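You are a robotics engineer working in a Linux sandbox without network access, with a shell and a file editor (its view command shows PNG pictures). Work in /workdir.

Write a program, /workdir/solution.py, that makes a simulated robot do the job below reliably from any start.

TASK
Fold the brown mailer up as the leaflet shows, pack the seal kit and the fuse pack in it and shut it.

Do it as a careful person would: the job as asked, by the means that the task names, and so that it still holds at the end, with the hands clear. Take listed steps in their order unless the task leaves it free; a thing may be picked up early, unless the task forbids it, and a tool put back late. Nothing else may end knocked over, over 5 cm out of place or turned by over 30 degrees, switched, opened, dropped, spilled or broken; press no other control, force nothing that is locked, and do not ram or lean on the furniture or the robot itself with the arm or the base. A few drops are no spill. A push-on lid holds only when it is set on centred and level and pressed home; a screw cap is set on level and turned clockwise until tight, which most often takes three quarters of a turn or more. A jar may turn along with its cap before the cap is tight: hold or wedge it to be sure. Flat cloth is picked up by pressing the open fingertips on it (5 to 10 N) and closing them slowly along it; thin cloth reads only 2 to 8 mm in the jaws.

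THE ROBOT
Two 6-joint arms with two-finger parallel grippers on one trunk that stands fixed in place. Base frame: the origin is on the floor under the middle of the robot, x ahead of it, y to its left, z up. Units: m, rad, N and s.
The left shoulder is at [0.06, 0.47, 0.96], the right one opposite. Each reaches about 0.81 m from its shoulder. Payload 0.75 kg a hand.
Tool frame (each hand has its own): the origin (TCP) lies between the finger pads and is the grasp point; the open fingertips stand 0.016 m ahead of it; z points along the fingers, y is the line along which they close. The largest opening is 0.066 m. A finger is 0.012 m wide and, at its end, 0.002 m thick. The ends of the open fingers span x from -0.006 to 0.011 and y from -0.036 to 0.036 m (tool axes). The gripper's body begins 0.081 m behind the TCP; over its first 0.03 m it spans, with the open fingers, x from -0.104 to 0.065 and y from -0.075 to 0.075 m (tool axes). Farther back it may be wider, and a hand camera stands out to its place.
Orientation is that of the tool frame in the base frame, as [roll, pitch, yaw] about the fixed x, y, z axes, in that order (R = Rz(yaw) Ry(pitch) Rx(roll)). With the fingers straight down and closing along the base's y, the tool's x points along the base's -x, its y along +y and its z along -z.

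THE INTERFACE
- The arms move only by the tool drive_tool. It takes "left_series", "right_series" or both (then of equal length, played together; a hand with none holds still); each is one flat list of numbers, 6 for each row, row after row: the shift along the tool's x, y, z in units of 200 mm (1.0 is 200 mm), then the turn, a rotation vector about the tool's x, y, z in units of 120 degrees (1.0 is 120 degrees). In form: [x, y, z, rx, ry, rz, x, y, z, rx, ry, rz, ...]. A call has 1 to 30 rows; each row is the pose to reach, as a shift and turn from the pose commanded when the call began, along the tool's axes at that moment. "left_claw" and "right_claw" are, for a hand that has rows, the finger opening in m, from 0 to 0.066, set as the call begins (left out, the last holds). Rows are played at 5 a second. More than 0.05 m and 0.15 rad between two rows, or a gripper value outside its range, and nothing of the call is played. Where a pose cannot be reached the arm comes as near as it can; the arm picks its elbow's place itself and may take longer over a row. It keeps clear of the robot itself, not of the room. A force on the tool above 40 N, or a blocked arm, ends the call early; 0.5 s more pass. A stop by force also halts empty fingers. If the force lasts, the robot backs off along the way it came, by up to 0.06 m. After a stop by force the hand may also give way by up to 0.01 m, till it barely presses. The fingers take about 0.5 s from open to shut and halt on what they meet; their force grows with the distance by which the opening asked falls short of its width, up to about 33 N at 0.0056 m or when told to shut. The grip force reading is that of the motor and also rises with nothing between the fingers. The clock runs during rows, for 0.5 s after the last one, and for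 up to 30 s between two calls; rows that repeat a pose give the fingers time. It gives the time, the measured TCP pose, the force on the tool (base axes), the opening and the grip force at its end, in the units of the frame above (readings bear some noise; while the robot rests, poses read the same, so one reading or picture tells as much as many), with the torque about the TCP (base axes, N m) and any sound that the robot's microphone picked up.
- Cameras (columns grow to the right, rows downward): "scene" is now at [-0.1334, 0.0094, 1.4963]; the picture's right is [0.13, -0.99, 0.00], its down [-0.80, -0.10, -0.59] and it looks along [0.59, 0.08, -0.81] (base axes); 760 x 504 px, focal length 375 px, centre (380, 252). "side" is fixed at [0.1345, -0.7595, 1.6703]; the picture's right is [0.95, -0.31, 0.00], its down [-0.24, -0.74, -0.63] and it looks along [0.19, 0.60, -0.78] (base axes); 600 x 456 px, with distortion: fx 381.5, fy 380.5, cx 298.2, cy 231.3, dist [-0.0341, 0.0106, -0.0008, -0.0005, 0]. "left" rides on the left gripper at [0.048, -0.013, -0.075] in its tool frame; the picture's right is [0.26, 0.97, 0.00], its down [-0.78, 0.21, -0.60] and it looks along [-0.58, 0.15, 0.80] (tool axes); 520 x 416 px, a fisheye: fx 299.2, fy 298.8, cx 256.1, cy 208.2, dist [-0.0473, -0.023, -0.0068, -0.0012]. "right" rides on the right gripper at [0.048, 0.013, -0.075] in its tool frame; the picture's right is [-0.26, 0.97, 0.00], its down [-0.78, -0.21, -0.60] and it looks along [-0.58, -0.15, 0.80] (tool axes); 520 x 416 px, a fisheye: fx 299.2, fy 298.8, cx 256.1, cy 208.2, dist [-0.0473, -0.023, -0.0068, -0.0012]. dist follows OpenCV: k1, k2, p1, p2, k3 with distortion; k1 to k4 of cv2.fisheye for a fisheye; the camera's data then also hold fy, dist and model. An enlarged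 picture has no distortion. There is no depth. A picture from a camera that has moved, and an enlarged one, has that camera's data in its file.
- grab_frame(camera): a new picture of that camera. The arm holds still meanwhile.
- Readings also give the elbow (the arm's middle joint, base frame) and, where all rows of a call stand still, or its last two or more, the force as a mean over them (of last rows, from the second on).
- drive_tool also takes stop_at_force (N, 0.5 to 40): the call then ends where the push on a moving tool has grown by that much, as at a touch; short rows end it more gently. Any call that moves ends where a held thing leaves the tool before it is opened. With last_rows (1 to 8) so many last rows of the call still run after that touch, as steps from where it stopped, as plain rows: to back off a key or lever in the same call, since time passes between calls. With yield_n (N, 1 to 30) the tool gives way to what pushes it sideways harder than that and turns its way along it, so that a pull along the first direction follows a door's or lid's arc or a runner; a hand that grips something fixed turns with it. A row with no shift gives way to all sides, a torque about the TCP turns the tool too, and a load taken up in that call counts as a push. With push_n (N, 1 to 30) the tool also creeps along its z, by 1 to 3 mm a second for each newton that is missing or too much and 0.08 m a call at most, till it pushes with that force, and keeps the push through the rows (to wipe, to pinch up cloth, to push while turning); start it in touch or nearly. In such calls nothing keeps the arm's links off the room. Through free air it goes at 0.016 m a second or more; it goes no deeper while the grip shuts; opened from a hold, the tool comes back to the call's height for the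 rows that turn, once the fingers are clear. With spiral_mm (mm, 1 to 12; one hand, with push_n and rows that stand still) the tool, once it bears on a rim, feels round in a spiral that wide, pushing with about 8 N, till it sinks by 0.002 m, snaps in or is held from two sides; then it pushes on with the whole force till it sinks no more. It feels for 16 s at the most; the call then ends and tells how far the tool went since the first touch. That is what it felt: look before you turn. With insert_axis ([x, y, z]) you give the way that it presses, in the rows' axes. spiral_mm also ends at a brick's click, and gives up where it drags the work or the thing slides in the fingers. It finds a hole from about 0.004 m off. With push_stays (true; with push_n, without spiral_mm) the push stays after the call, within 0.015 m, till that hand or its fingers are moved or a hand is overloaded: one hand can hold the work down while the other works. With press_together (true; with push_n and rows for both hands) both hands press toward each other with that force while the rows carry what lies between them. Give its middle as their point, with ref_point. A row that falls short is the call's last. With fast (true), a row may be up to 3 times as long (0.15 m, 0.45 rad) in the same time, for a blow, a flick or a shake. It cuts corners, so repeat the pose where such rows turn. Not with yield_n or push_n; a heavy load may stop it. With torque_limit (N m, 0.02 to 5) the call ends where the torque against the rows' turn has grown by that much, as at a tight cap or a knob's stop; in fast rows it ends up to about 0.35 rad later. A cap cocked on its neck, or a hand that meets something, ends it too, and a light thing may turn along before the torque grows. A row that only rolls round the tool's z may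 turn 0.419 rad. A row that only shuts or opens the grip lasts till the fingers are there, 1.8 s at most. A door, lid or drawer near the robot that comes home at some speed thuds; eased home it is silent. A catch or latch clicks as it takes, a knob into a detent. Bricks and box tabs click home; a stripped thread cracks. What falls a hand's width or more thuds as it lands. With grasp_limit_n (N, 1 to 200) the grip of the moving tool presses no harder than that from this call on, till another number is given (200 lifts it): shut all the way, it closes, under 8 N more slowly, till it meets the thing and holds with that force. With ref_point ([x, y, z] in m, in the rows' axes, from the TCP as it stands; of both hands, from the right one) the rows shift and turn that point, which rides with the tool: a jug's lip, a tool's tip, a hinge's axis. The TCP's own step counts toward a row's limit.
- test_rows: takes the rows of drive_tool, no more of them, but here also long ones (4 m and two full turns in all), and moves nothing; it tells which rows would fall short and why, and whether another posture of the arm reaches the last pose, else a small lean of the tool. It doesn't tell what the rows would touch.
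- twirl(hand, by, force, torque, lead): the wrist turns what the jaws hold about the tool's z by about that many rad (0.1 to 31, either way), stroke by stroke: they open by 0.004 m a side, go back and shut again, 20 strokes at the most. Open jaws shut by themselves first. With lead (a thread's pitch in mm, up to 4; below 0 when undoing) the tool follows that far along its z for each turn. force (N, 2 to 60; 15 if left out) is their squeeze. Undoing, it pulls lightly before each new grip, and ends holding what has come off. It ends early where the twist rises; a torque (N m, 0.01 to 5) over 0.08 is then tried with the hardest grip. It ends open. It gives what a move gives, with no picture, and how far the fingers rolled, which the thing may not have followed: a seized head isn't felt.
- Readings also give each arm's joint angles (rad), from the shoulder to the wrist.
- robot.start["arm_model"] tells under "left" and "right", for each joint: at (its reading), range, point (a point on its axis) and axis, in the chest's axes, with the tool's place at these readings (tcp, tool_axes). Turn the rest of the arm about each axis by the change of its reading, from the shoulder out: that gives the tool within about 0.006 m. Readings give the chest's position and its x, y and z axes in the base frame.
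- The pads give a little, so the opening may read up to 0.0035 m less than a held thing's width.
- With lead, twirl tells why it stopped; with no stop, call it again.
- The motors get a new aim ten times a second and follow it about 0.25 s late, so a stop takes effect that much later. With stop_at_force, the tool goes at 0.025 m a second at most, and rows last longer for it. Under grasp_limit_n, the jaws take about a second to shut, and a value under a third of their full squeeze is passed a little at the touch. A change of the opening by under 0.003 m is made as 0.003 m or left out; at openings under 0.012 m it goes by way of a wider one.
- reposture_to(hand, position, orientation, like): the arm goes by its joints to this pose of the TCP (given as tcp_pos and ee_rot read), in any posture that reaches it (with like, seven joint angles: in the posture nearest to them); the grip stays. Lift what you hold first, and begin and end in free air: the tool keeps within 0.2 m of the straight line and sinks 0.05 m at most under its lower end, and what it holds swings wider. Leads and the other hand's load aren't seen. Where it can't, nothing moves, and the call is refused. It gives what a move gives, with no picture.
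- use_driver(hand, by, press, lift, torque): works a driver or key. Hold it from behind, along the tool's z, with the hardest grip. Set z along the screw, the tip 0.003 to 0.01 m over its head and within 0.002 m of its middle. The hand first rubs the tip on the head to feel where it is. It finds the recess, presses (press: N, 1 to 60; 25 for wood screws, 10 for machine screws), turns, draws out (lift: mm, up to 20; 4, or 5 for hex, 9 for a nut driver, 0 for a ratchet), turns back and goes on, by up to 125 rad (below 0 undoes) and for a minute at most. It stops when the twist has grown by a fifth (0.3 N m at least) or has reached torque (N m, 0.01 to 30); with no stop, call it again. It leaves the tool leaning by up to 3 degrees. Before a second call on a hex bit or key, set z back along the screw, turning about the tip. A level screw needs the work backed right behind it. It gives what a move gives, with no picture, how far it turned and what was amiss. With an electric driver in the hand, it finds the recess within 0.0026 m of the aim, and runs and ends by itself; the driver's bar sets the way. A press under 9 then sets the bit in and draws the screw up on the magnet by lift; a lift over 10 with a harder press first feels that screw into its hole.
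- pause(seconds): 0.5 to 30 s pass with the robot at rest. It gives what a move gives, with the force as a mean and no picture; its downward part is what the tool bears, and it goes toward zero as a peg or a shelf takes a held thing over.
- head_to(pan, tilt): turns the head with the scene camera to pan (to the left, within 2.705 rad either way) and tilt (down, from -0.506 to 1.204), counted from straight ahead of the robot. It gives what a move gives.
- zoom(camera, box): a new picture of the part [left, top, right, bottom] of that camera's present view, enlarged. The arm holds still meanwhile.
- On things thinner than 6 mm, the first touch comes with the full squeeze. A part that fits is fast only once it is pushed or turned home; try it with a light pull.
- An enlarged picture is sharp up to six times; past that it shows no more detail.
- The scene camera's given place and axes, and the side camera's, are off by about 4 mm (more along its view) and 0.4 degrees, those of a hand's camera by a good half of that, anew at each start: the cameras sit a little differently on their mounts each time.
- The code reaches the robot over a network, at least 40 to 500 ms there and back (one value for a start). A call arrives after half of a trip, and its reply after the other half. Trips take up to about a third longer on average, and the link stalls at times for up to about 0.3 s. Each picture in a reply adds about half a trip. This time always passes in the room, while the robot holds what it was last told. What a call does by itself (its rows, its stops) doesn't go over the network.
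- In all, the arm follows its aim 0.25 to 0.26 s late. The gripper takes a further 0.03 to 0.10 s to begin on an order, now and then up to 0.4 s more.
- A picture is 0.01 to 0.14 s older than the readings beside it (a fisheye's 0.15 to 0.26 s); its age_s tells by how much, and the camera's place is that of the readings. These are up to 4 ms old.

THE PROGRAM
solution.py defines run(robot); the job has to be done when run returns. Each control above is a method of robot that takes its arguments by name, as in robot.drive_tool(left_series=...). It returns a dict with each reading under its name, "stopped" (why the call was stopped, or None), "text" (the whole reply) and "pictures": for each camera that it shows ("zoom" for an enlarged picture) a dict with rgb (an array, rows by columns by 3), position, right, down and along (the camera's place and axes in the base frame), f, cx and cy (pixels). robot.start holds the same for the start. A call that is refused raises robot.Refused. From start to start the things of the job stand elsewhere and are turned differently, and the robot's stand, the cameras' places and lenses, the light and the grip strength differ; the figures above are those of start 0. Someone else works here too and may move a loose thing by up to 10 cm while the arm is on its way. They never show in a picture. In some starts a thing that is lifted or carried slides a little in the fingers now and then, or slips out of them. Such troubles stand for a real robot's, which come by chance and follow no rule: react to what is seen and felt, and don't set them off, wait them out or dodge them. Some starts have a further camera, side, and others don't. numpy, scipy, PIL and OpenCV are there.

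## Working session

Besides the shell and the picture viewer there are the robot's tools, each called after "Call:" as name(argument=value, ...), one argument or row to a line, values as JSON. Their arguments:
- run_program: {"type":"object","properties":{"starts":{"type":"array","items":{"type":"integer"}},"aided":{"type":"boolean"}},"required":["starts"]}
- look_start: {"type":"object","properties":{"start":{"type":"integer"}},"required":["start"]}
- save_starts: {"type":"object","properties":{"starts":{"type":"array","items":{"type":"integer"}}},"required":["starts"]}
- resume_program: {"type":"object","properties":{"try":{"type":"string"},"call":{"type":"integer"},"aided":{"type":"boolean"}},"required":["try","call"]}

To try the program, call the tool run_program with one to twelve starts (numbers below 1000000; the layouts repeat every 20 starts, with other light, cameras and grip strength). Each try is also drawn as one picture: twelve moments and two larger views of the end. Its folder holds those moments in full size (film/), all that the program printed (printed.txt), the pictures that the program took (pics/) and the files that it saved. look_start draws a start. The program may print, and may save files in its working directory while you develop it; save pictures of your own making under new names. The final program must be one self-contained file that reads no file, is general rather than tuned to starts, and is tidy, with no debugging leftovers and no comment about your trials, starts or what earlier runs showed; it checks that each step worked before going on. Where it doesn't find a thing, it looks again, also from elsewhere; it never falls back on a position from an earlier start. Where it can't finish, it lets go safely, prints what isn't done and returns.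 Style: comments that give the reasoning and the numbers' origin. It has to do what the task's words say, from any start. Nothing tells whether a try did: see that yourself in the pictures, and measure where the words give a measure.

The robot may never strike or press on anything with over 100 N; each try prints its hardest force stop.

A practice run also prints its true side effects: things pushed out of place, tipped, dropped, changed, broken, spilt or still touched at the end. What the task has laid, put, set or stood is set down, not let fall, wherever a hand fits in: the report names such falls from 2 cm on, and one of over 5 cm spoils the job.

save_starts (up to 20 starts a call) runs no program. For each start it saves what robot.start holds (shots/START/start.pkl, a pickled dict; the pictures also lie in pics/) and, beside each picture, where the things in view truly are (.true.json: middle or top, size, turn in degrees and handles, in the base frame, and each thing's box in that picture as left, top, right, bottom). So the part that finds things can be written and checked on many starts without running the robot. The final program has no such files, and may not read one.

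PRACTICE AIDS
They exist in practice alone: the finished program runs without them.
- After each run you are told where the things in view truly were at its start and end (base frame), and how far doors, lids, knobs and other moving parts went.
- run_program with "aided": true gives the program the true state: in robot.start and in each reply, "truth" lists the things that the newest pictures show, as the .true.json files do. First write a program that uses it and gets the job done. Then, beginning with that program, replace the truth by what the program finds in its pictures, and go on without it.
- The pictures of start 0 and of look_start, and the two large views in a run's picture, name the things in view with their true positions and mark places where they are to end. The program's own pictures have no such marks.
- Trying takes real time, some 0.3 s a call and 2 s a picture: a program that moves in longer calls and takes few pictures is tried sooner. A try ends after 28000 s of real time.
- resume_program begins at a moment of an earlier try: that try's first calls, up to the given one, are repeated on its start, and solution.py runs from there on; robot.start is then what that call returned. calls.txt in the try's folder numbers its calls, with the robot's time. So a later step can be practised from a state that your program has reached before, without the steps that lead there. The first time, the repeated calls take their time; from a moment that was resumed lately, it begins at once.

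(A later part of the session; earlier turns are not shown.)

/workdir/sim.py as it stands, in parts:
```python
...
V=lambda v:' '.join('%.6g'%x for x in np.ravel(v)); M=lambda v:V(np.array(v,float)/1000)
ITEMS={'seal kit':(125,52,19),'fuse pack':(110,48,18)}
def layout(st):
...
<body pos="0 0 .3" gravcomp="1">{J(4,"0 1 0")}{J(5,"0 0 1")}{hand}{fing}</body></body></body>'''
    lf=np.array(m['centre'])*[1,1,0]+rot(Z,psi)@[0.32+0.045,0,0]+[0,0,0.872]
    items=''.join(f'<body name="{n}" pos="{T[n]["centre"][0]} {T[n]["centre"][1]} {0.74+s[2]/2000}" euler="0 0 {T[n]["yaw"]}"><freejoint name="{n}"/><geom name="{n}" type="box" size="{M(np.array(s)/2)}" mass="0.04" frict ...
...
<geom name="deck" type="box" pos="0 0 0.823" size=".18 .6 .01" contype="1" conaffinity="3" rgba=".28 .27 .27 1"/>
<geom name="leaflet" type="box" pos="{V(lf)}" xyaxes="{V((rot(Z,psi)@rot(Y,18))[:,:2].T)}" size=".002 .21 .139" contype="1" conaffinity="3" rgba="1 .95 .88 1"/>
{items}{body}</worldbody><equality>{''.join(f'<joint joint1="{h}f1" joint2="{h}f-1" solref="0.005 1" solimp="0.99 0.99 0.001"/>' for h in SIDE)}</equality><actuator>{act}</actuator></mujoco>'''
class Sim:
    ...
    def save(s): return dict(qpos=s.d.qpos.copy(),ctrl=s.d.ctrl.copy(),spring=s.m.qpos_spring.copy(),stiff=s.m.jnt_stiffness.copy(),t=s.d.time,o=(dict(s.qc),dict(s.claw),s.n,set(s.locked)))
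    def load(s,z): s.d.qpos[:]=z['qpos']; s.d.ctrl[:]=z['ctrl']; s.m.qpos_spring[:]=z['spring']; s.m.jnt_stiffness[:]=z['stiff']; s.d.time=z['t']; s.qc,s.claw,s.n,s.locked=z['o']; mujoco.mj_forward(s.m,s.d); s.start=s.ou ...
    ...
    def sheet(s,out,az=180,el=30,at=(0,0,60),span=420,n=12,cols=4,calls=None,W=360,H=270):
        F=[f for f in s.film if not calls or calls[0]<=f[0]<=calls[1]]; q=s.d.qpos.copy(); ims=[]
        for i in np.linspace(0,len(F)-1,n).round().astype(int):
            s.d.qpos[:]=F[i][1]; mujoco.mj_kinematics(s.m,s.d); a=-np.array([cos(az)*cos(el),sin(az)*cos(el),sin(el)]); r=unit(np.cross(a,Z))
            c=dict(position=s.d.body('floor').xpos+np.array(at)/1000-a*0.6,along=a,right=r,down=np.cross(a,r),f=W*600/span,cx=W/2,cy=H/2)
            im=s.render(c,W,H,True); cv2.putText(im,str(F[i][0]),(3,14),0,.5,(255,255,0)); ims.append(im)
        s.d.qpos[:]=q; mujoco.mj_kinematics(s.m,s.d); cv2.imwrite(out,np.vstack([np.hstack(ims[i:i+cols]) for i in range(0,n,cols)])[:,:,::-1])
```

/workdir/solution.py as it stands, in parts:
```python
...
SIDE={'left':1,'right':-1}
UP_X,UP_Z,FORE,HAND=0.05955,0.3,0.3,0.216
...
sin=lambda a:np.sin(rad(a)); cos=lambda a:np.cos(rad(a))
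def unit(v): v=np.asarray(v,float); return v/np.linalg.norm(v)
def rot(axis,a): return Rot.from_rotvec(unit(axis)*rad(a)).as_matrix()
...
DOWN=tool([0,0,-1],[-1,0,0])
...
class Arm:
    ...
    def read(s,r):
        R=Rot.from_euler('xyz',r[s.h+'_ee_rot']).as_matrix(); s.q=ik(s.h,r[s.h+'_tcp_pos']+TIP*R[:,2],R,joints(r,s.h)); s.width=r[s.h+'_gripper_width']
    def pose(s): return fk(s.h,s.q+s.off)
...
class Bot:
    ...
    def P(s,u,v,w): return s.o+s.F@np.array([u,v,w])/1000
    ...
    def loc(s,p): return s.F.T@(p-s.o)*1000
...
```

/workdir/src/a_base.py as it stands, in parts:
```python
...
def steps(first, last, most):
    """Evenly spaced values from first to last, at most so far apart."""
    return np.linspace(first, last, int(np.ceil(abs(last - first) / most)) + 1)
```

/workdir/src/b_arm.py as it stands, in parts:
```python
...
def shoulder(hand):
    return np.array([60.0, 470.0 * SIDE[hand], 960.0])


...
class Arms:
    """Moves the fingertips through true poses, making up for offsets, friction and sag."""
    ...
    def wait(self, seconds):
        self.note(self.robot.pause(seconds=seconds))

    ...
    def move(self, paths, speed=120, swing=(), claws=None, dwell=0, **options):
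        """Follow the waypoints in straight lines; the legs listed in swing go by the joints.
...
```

View /workdir/tmp/a.png

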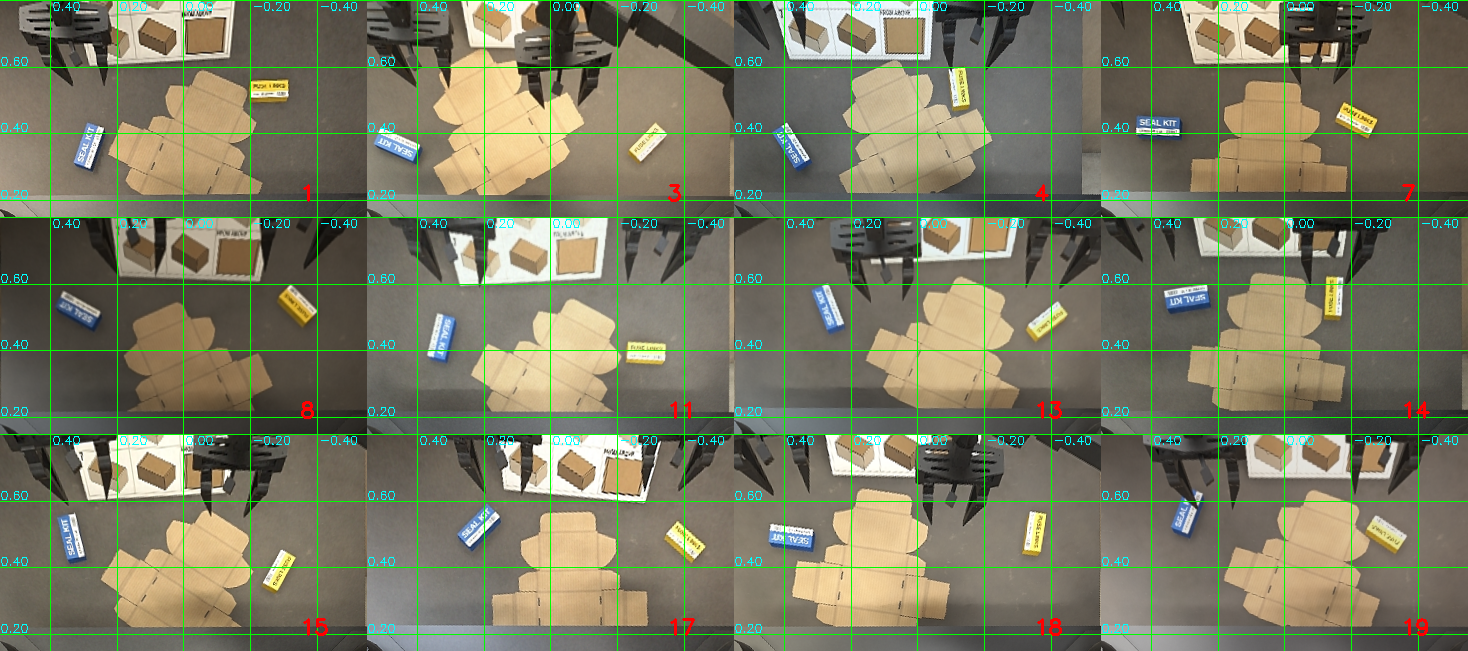

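```bash
cd /workdir && python - <<'E'
s=open('sim.py').read()
s=s.replace("lf=np.array(m['centre'])*[1,1,0]+rot(Z,psi)@[0.32+0.045,0,0]+[0,0,0.872]","lf=[max(.6,m['centre'][0]+.305)+.045,m['centre'][1]+.07,.872]").replace("(rot(Z,psi)@rot(Y,18))","rot(Y,18)")
open('sim.py','w').write(s)
E
cat > src/f_job.py <<'E'
# ---------------------------------------------------------------------------------------------
# The job
# ---------------------------------------------------------------------------------------------
# Hand poses are written for the left hand in the mailer's frame and mirrored for the right.
# In DOWN the jaws close along v and the gripper's bulky side faces the lid; in TURNED it faces
# the robot.
TURNED = rot(Z, 180) @ DOWN
# Where the mailer is folded: both arms reach all round it, clear of the deck and the leaflet.
WORK_PLACE = {'x': 410.0, 'y': 0.0, 'yaw': 0.0}


def outward(angle, A=TURNED):
    """The attitude A with the hand's body leaning out to its own side."""
    return rot(X, -angle) @ A


def nearward(angle, A=DOWN):
    """The attitude A with the hand's body leaning toward the robot."""
    return rot(Y, -angle) @ A


class Job:
    def __init__(self, robot):
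        self.robot = robot
        self.arms = Arms(robot)
        self.state = {}

    def at(self, hand, point, A, shift=0, force=(0, 0, 0), state=None):
        """A waypoint; the middle between the fingertips is shifted from the point along the jaws."""
        state, mirror = state or self.state, np.diag([1, SIDE[hand], 1])
        F = rot(Z, state['yaw']) @ mirror
        return F @ (point + A[:, 1] * shift) + [state['x'], state['y'], TABLE], F @ A @ mirror, F @ force

    def tip(self, hand, shift=0):
        """Where the point of such a waypoint has got to."""
        p, R = self.arms[hand].pose()
        p = p - R[:, 1] * shift * SIDE[hand] - [self.state['x'], self.state['y'], TABLE]
        return p @ rot(Z, self.state['yaw']) * [1, SIDE[hand], 1]

    def go(self, hand, *path, claw=None, **options):
        return self.arms.move({hand: path}, claws=None if claw is None else {hand: claw}, **options)

    def within_reach(self, hand, p, R):
        """R, leant toward the shoulder as far as is needed to reach p with the elbow well bent."""
        across = unit(np.cross(p - shoulder(hand), Z))
        for lean in range(0, 60, 2):
            leant = rot(across, lean) @ R
            if np.linalg.norm(p - HAND * leant[:, 2] - shoulder(hand)) < 562:
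                break
        return leant

    def hold_down(self, hand, u, v, A):
        """Press the floor on the table with the shut fingertips."""
        p, R, _ = self.at(hand, (u, v, THICK + 2), A)
        R = self.within_reach(hand, p, R)
        self.go(hand, (p + 80 * Z, R), (p + 6 * Z, R), swing=[0], claw=0, speed=180)
        self.go(hand, (p + Z, R), (p, R, -17 * Z), speed=12)

    def withdraw(self, hand, back=0, up=0):
        """Draw back along the fingers, then go up."""
        p, R = self.arms[hand].aim()
        p = p - back * R[:, 2]
        return [(p + min(up, 3) * Z, R), (p + up * Z, R)]

    def park(self, hand, back=0, up=0):
        way = self.withdraw(hand, back, up)
        self.go(hand, *way, (np.array([380, 290 * SIDE[hand], TABLE + 130]), way[-1][1]), speed=200)

    def pry(self, hand, A, finger, hinge, way, radius, angle, dwell=0):
        """Lift a flat flap by friction: push on its edge toward its crease and rise along its arc."""
        hinge, shift = np.array(hinge, float), -finger * OPEN / 2
        edge = hinge + way * radius
        self.go(hand, self.at(hand, edge + 6 * way + 70 * Z, A, shift), self.at(hand, edge + 6 * way + 5 * Z, A, shift),
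                swing=[0], claw=OPEN, speed=180)
        self.go(hand, self.at(hand, edge + 4 * way - Z, A, shift, -Z), speed=12)
        edge[2] = self.tip(hand, shift)[2]
        self.go(hand, self.at(hand, edge, A, shift, -3 * way), self.at(hand, edge, A, shift, -7 * way), speed=8)
        hinge = self.tip(hand, shift) - way * radius
        self.go(hand, *[self.at(hand, hinge + radius * (way * cos(a) + Z * sin(a)), A, shift, -7 * way * cos(a))
                        for a in steps(0, angle, 230 / radius)[1:]], speed=21, dwell=dwell)
        self.go(hand, self.at(hand, edge + 15 * way + radius * sin(angle) * Z, A, shift), speed=45)

    def fork(self, hand, angle, tilt, width, v=85, r=50, state=None):
        """Jaws round the back wall's end, through its ear, with one fingertip behind the wall."""
        wall = rot(Y, -angle)
        A = wall @ rot(Z, -35 * np.clip((angle - 10) / 45, 0, 1)) @ outward(90 - tilt, DOWN)
        return self.at(hand, wall @ [r, v, -THICK / 2] + [WALL, 0, THICK / 2], A, -width / 2, state=state)

    def raise_back(self):
        ear = {hand: np.linalg.norm(self.at(hand, (110, 200, 0), DOWN)[0] - shoulder(hand)) for hand in SIDE}
        hand = min(ear, key=ear.get)
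        self.hold_down(OTHER[hand], 20, 65, outward(12, DOWN))
        self.pry(hand, outward(5, DOWN), 1, (80, END, 0), Y, 55, 32)
        self.look('pried')
        self.go(hand, self.fork(hand, 30, 42, 40, v=170, r=45), self.fork(hand, 3, 42, 40, v=160, r=35), claw=40)
        self.go(hand, self.fork(hand, 3, 42, 40, v=140, r=35), self.fork(hand, 16, 42, 40, v=122, r=40),
                self.fork(hand, 7, 42, 40, v=100, r=45), self.fork(hand, 14, 42, 40, v=95), self.fork(hand, 20, 35, 40, v=82),
                self.fork(hand, 30, 26, 40, v=82), speed=35)
        self.look('under')
        self.go(hand, self.fork(hand, 50, 12, 18, v=82), claw=18)
        self.go(hand, self.fork(hand, 56, 3, THICK, v=82), claw=0, dwell=2)
        self.look('pinched')
        self.park(OTHER[hand], up=15)
        first = dict(self.state)
        way = [self.fork(hand, a, 0, THICK, v=82) for a in steps(65, 100, 12)]
        for t in steps(0.25, 1, 0.25):
            state = {k: first[k] + t * (WORK_PLACE[k] - first[k]) for k in WORK_PLACE}
            way.append(self.fork(hand, 100, 0, THICK, v=82, state=state))
        self.go(hand, *way, speed=70)
        self.look('moved')
        self.hold_down(OTHER[hand], -45, 30, nearward(35))
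        self.go(hand, *[self.fork(hand, a, -19 * (a - 100) / 52, 14, v=82) for a in steps(100, 152, 7)], claw=14)
        self.arms.wait(6)
        self.look('over')
        self.go(hand, *[self.fork(hand, a, -19 * max(0, a - 100) / 52, 14, v=82) for a in steps(139, 88, 13)],
                self.fork(hand, 88, 0, 14, v=170, r=60))
        self.park(hand)
        self.park(OTHER[hand], up=60)
        self.look('back')


E
cat > over.py <<'E'
# ---- dev overlay: truth instead of vision
LONG={'front':'front wall','back':'back wall','lid':'lid','tuck':'tuck flap'}
for s_ in SIDE:
    for a_,b_ in(('front ear',)*2,('back ear',)*2,('wing','lid wing'),('outer','outer wall'),('top','wall top'),('inner','inner wall')): LONG[s_+' '+a_]=s_+' '+b_
TR={}; LAST={}
def remember(r):
    TR.update({t['name'].replace('brown mailer ',''):t for t in r.get('truth',[])}); LAST['n']=LAST.get('n',-1)+1; LAST['t']=r.get('time',LAST.get('t'))
    if r.get('stopped'): print('STOP',LAST['n'],r['stopped'][:90])
    for k in r:
        if 'reach' in k or 'body' in k or 'sound' in k or 'heard' in k: print('  >',LAST['n'],k,str(r[k])[:100])
    return r
class Spy:
    def __init__(s,robot): s.r=robot; s.start=remember(robot.start); s.Refused=robot.Refused
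    def __getattr__(s,n): return lambda **k:remember(getattr(s.r,n)(**k))
def true_state():
    m=TR['brown mailer']; psi=m['yaw']+90
    if 'left outer wall' in TR and 'right outer wall' in TR:
        d=np.array(TR['left outer wall']['pivot'])-TR['right outer wall']['pivot']; psi+=np.clip(np.degrees(np.arctan2(-d[0],d[1]))-psi,-.5,.5)
    return dict(x=m['centre'][0]*1000,y=m['centre'][1]*1000,yaw=psi,**{n:TR.get(l,{}).get('now',0.) for n,l in LONG.items()})
def brief(st): return '%.0f %.0f %.1f | '%(st['x'],st['y'],st['yaw'])+' '.join('%s=%.0f'%(''.join(w[0] for w in n.split()) if ' ' in n else n,st[n]) for n in LONG if abs(st[n]-LAST.get('st',{}).get(n,0))>1.5)
def tell(s,tag):
    st=true_state(); print(LAST['n'],'%.0fs'%LAST['t'],tag,brief(st),'tilt %s'%TR['brown mailer']['tilt'] if TR['brown mailer']['tilt'] else '','w',*[round(s.arms[h].width) for h in SIDE],'e',*[round(np.linalg.norm(s.arms[h].pose()[0]-s.arms[h].aim()[0])) for h in SIDE])
    LAST['st']={n:st[n] if abs(st[n]-LAST.get('st',{}).get(n,0))>1.5 else LAST.get('st',{}).get(n,0) for n in LONG}
def look(s,tag=''):
    tell(s,tag); s.state=true_state()
Job.look=look; Job.tell=tell
E
cat > loc.py <<'E'
"""loc.py start from_snapshot steps... [-v az,el,span,first,last,n,z] [k=v]"""
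import sys,glob,pickle,time,traceback
from sim import Sim
A=sys.argv[1:]; st=int(A[0]); P={a.split('=')[0]:float(a.split('=')[1]) for a in A if '=' in a}; view=A[A.index('-v')+1] if '-v' in A else None
G={}; exec(''.join(open(f).read() for f in sorted(glob.glob('src/*.py')))+open('over.py').read(),G)
s=Sim(st,**P); s.view=view
if P.get('clear',1) and A[1]=='-':
    for n,y in(('seal kit',.4),('fuse pack',-.4)): s.d.joint(n).qpos[:2]=.5,y
if A[1]!='-': s.load(pickle.load(open(f'tmp/snap_{st}_{A[1]}.pkl','rb')))
s.n=0; j=G['Job'](G['Spy'](s)); j.look('begin'); t=time.time()
for h in j.arms.arm: j.arms[h].command=s.qc[h]
try:
    for a in A[2:]:
        if a=='-v': break
        if '=' in a: continue
        f,*args=a.split(':'); getattr(j,f)(*args)
        if not P: pickle.dump(s.save(),open(f'tmp/snap_{st}_{a}.pkl','wb'))
except Exception: print(traceback.format_exc()[-600:])
print('real %.0fs'%(time.time()-t))
if view:
    v=[float(x) for x in view.split(',')]; s.sheet('tmp/a.png',v[0],v[1],(0,v[7] if len(v)>7 else 0,v[6] if len(v)>6 else 70),v[2],int(v[5]) if len(v)>5 else 12,calls=v[3:5] or None)
E
python loc.py 6 - raise_back -v 150,25,560
```

```text
0 0s begin 343 -5 7.1 |   w 66 66 e 0 0
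7 18s pried 343 -5 7.0 | lbe=13  w 66 0 e 1 2
   WARN 8 {'left jump'}
9 26s under 343 -5 7.0 | back=27 lid=-4 lbe=19  w 40 0 e 11 2
   touch 11 {'right:d405/right wing': 1.6, 'lid/right:d405': 0.5}
11 29s pinched 346 -4 5.3 | back=53 lid=1 lbe=0 lw=-25 rw=-8  w 3 0 e 12 2
13 36s moved 395 -9 -5.2 | front=3 back=93 lid=5 lw=-28 rw=-0 tilt 3 w 3 0 e 4 0
   STOP 14 row 13 {'left': array([-2., 12., 13.]), 'right': array([ -9., -28.,  23.])}
   touch 14 {'right:d405/tuck': 36.8}
STOP 14 force
   touch 15 {'right:d405/tuck': 20.9}
Traceback (most recent call last):
  File "/workdir/loc.py", line 16, in <module>
    f,*args=a.split(':'); getattr(j,f)(*args)
                          ~~~~~~~~~~~~^^^^^^^
  File "<string>", line 374, in raise_back
  File "<string>", line 303, in go
  File "<string>", line 193, in move
  File "<string>", line 185, in plan
Failed: a pose is out of the left arm's reach

real 5s
```

View /workdir/tmp/a.png

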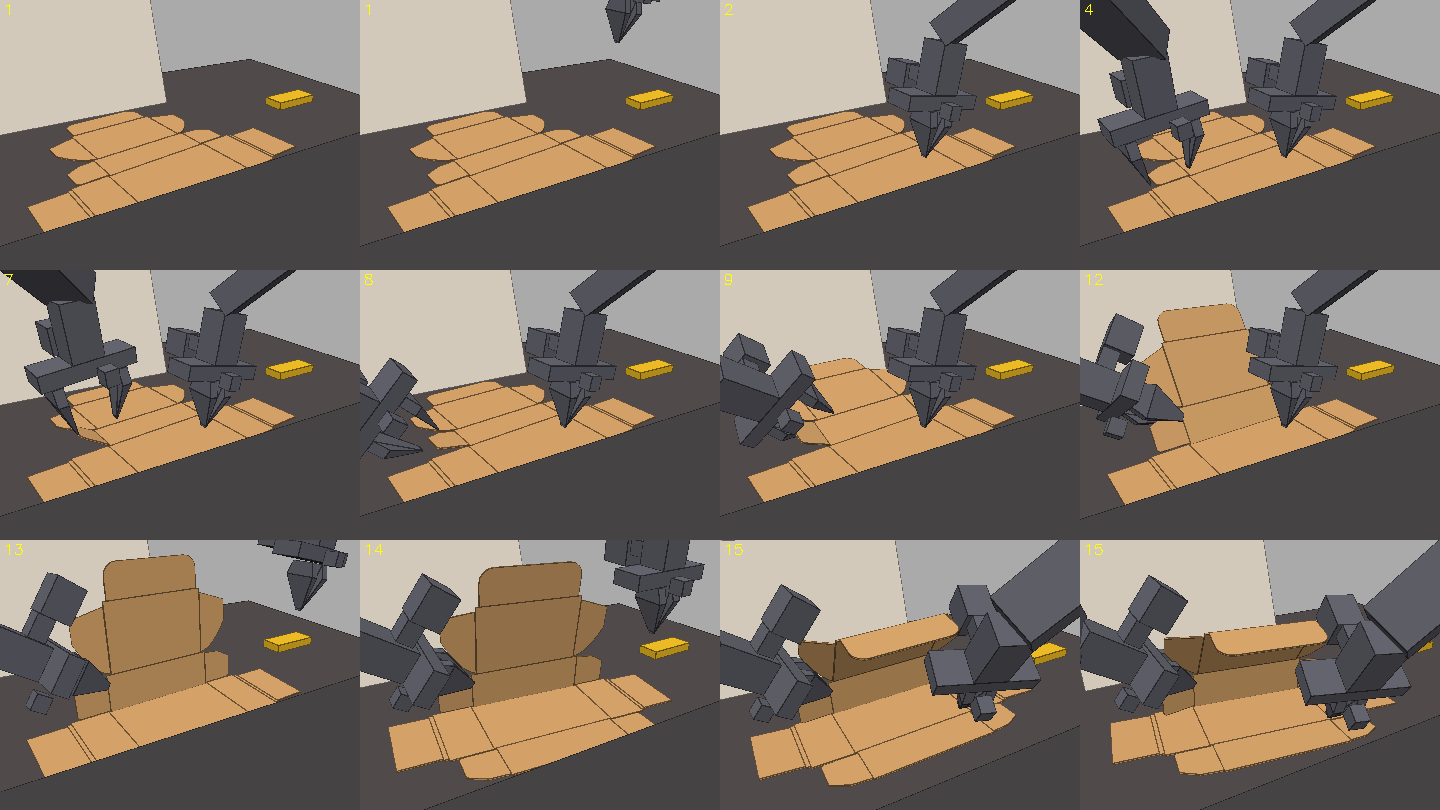

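```bash
cd /workdir; ls; wc -l src/* sim.py loc.py over.py
```

```text
dev.py
dry.py
e1.py
e2.py
err.py
fit0.py
ident.py
kin.py
last.sh
lib0.py
lib1.py
loc.py
mont.py
over.py
pics
runs
shots
sim.py
solution.py
src
start0
tmp
   42 src/a_base.py
  169 src/b_arm.py
   51 src/c_mailer.py
  121 src/f_job.py
  176 sim.py
   21 loc.py
   26 over.py
  606 total
```

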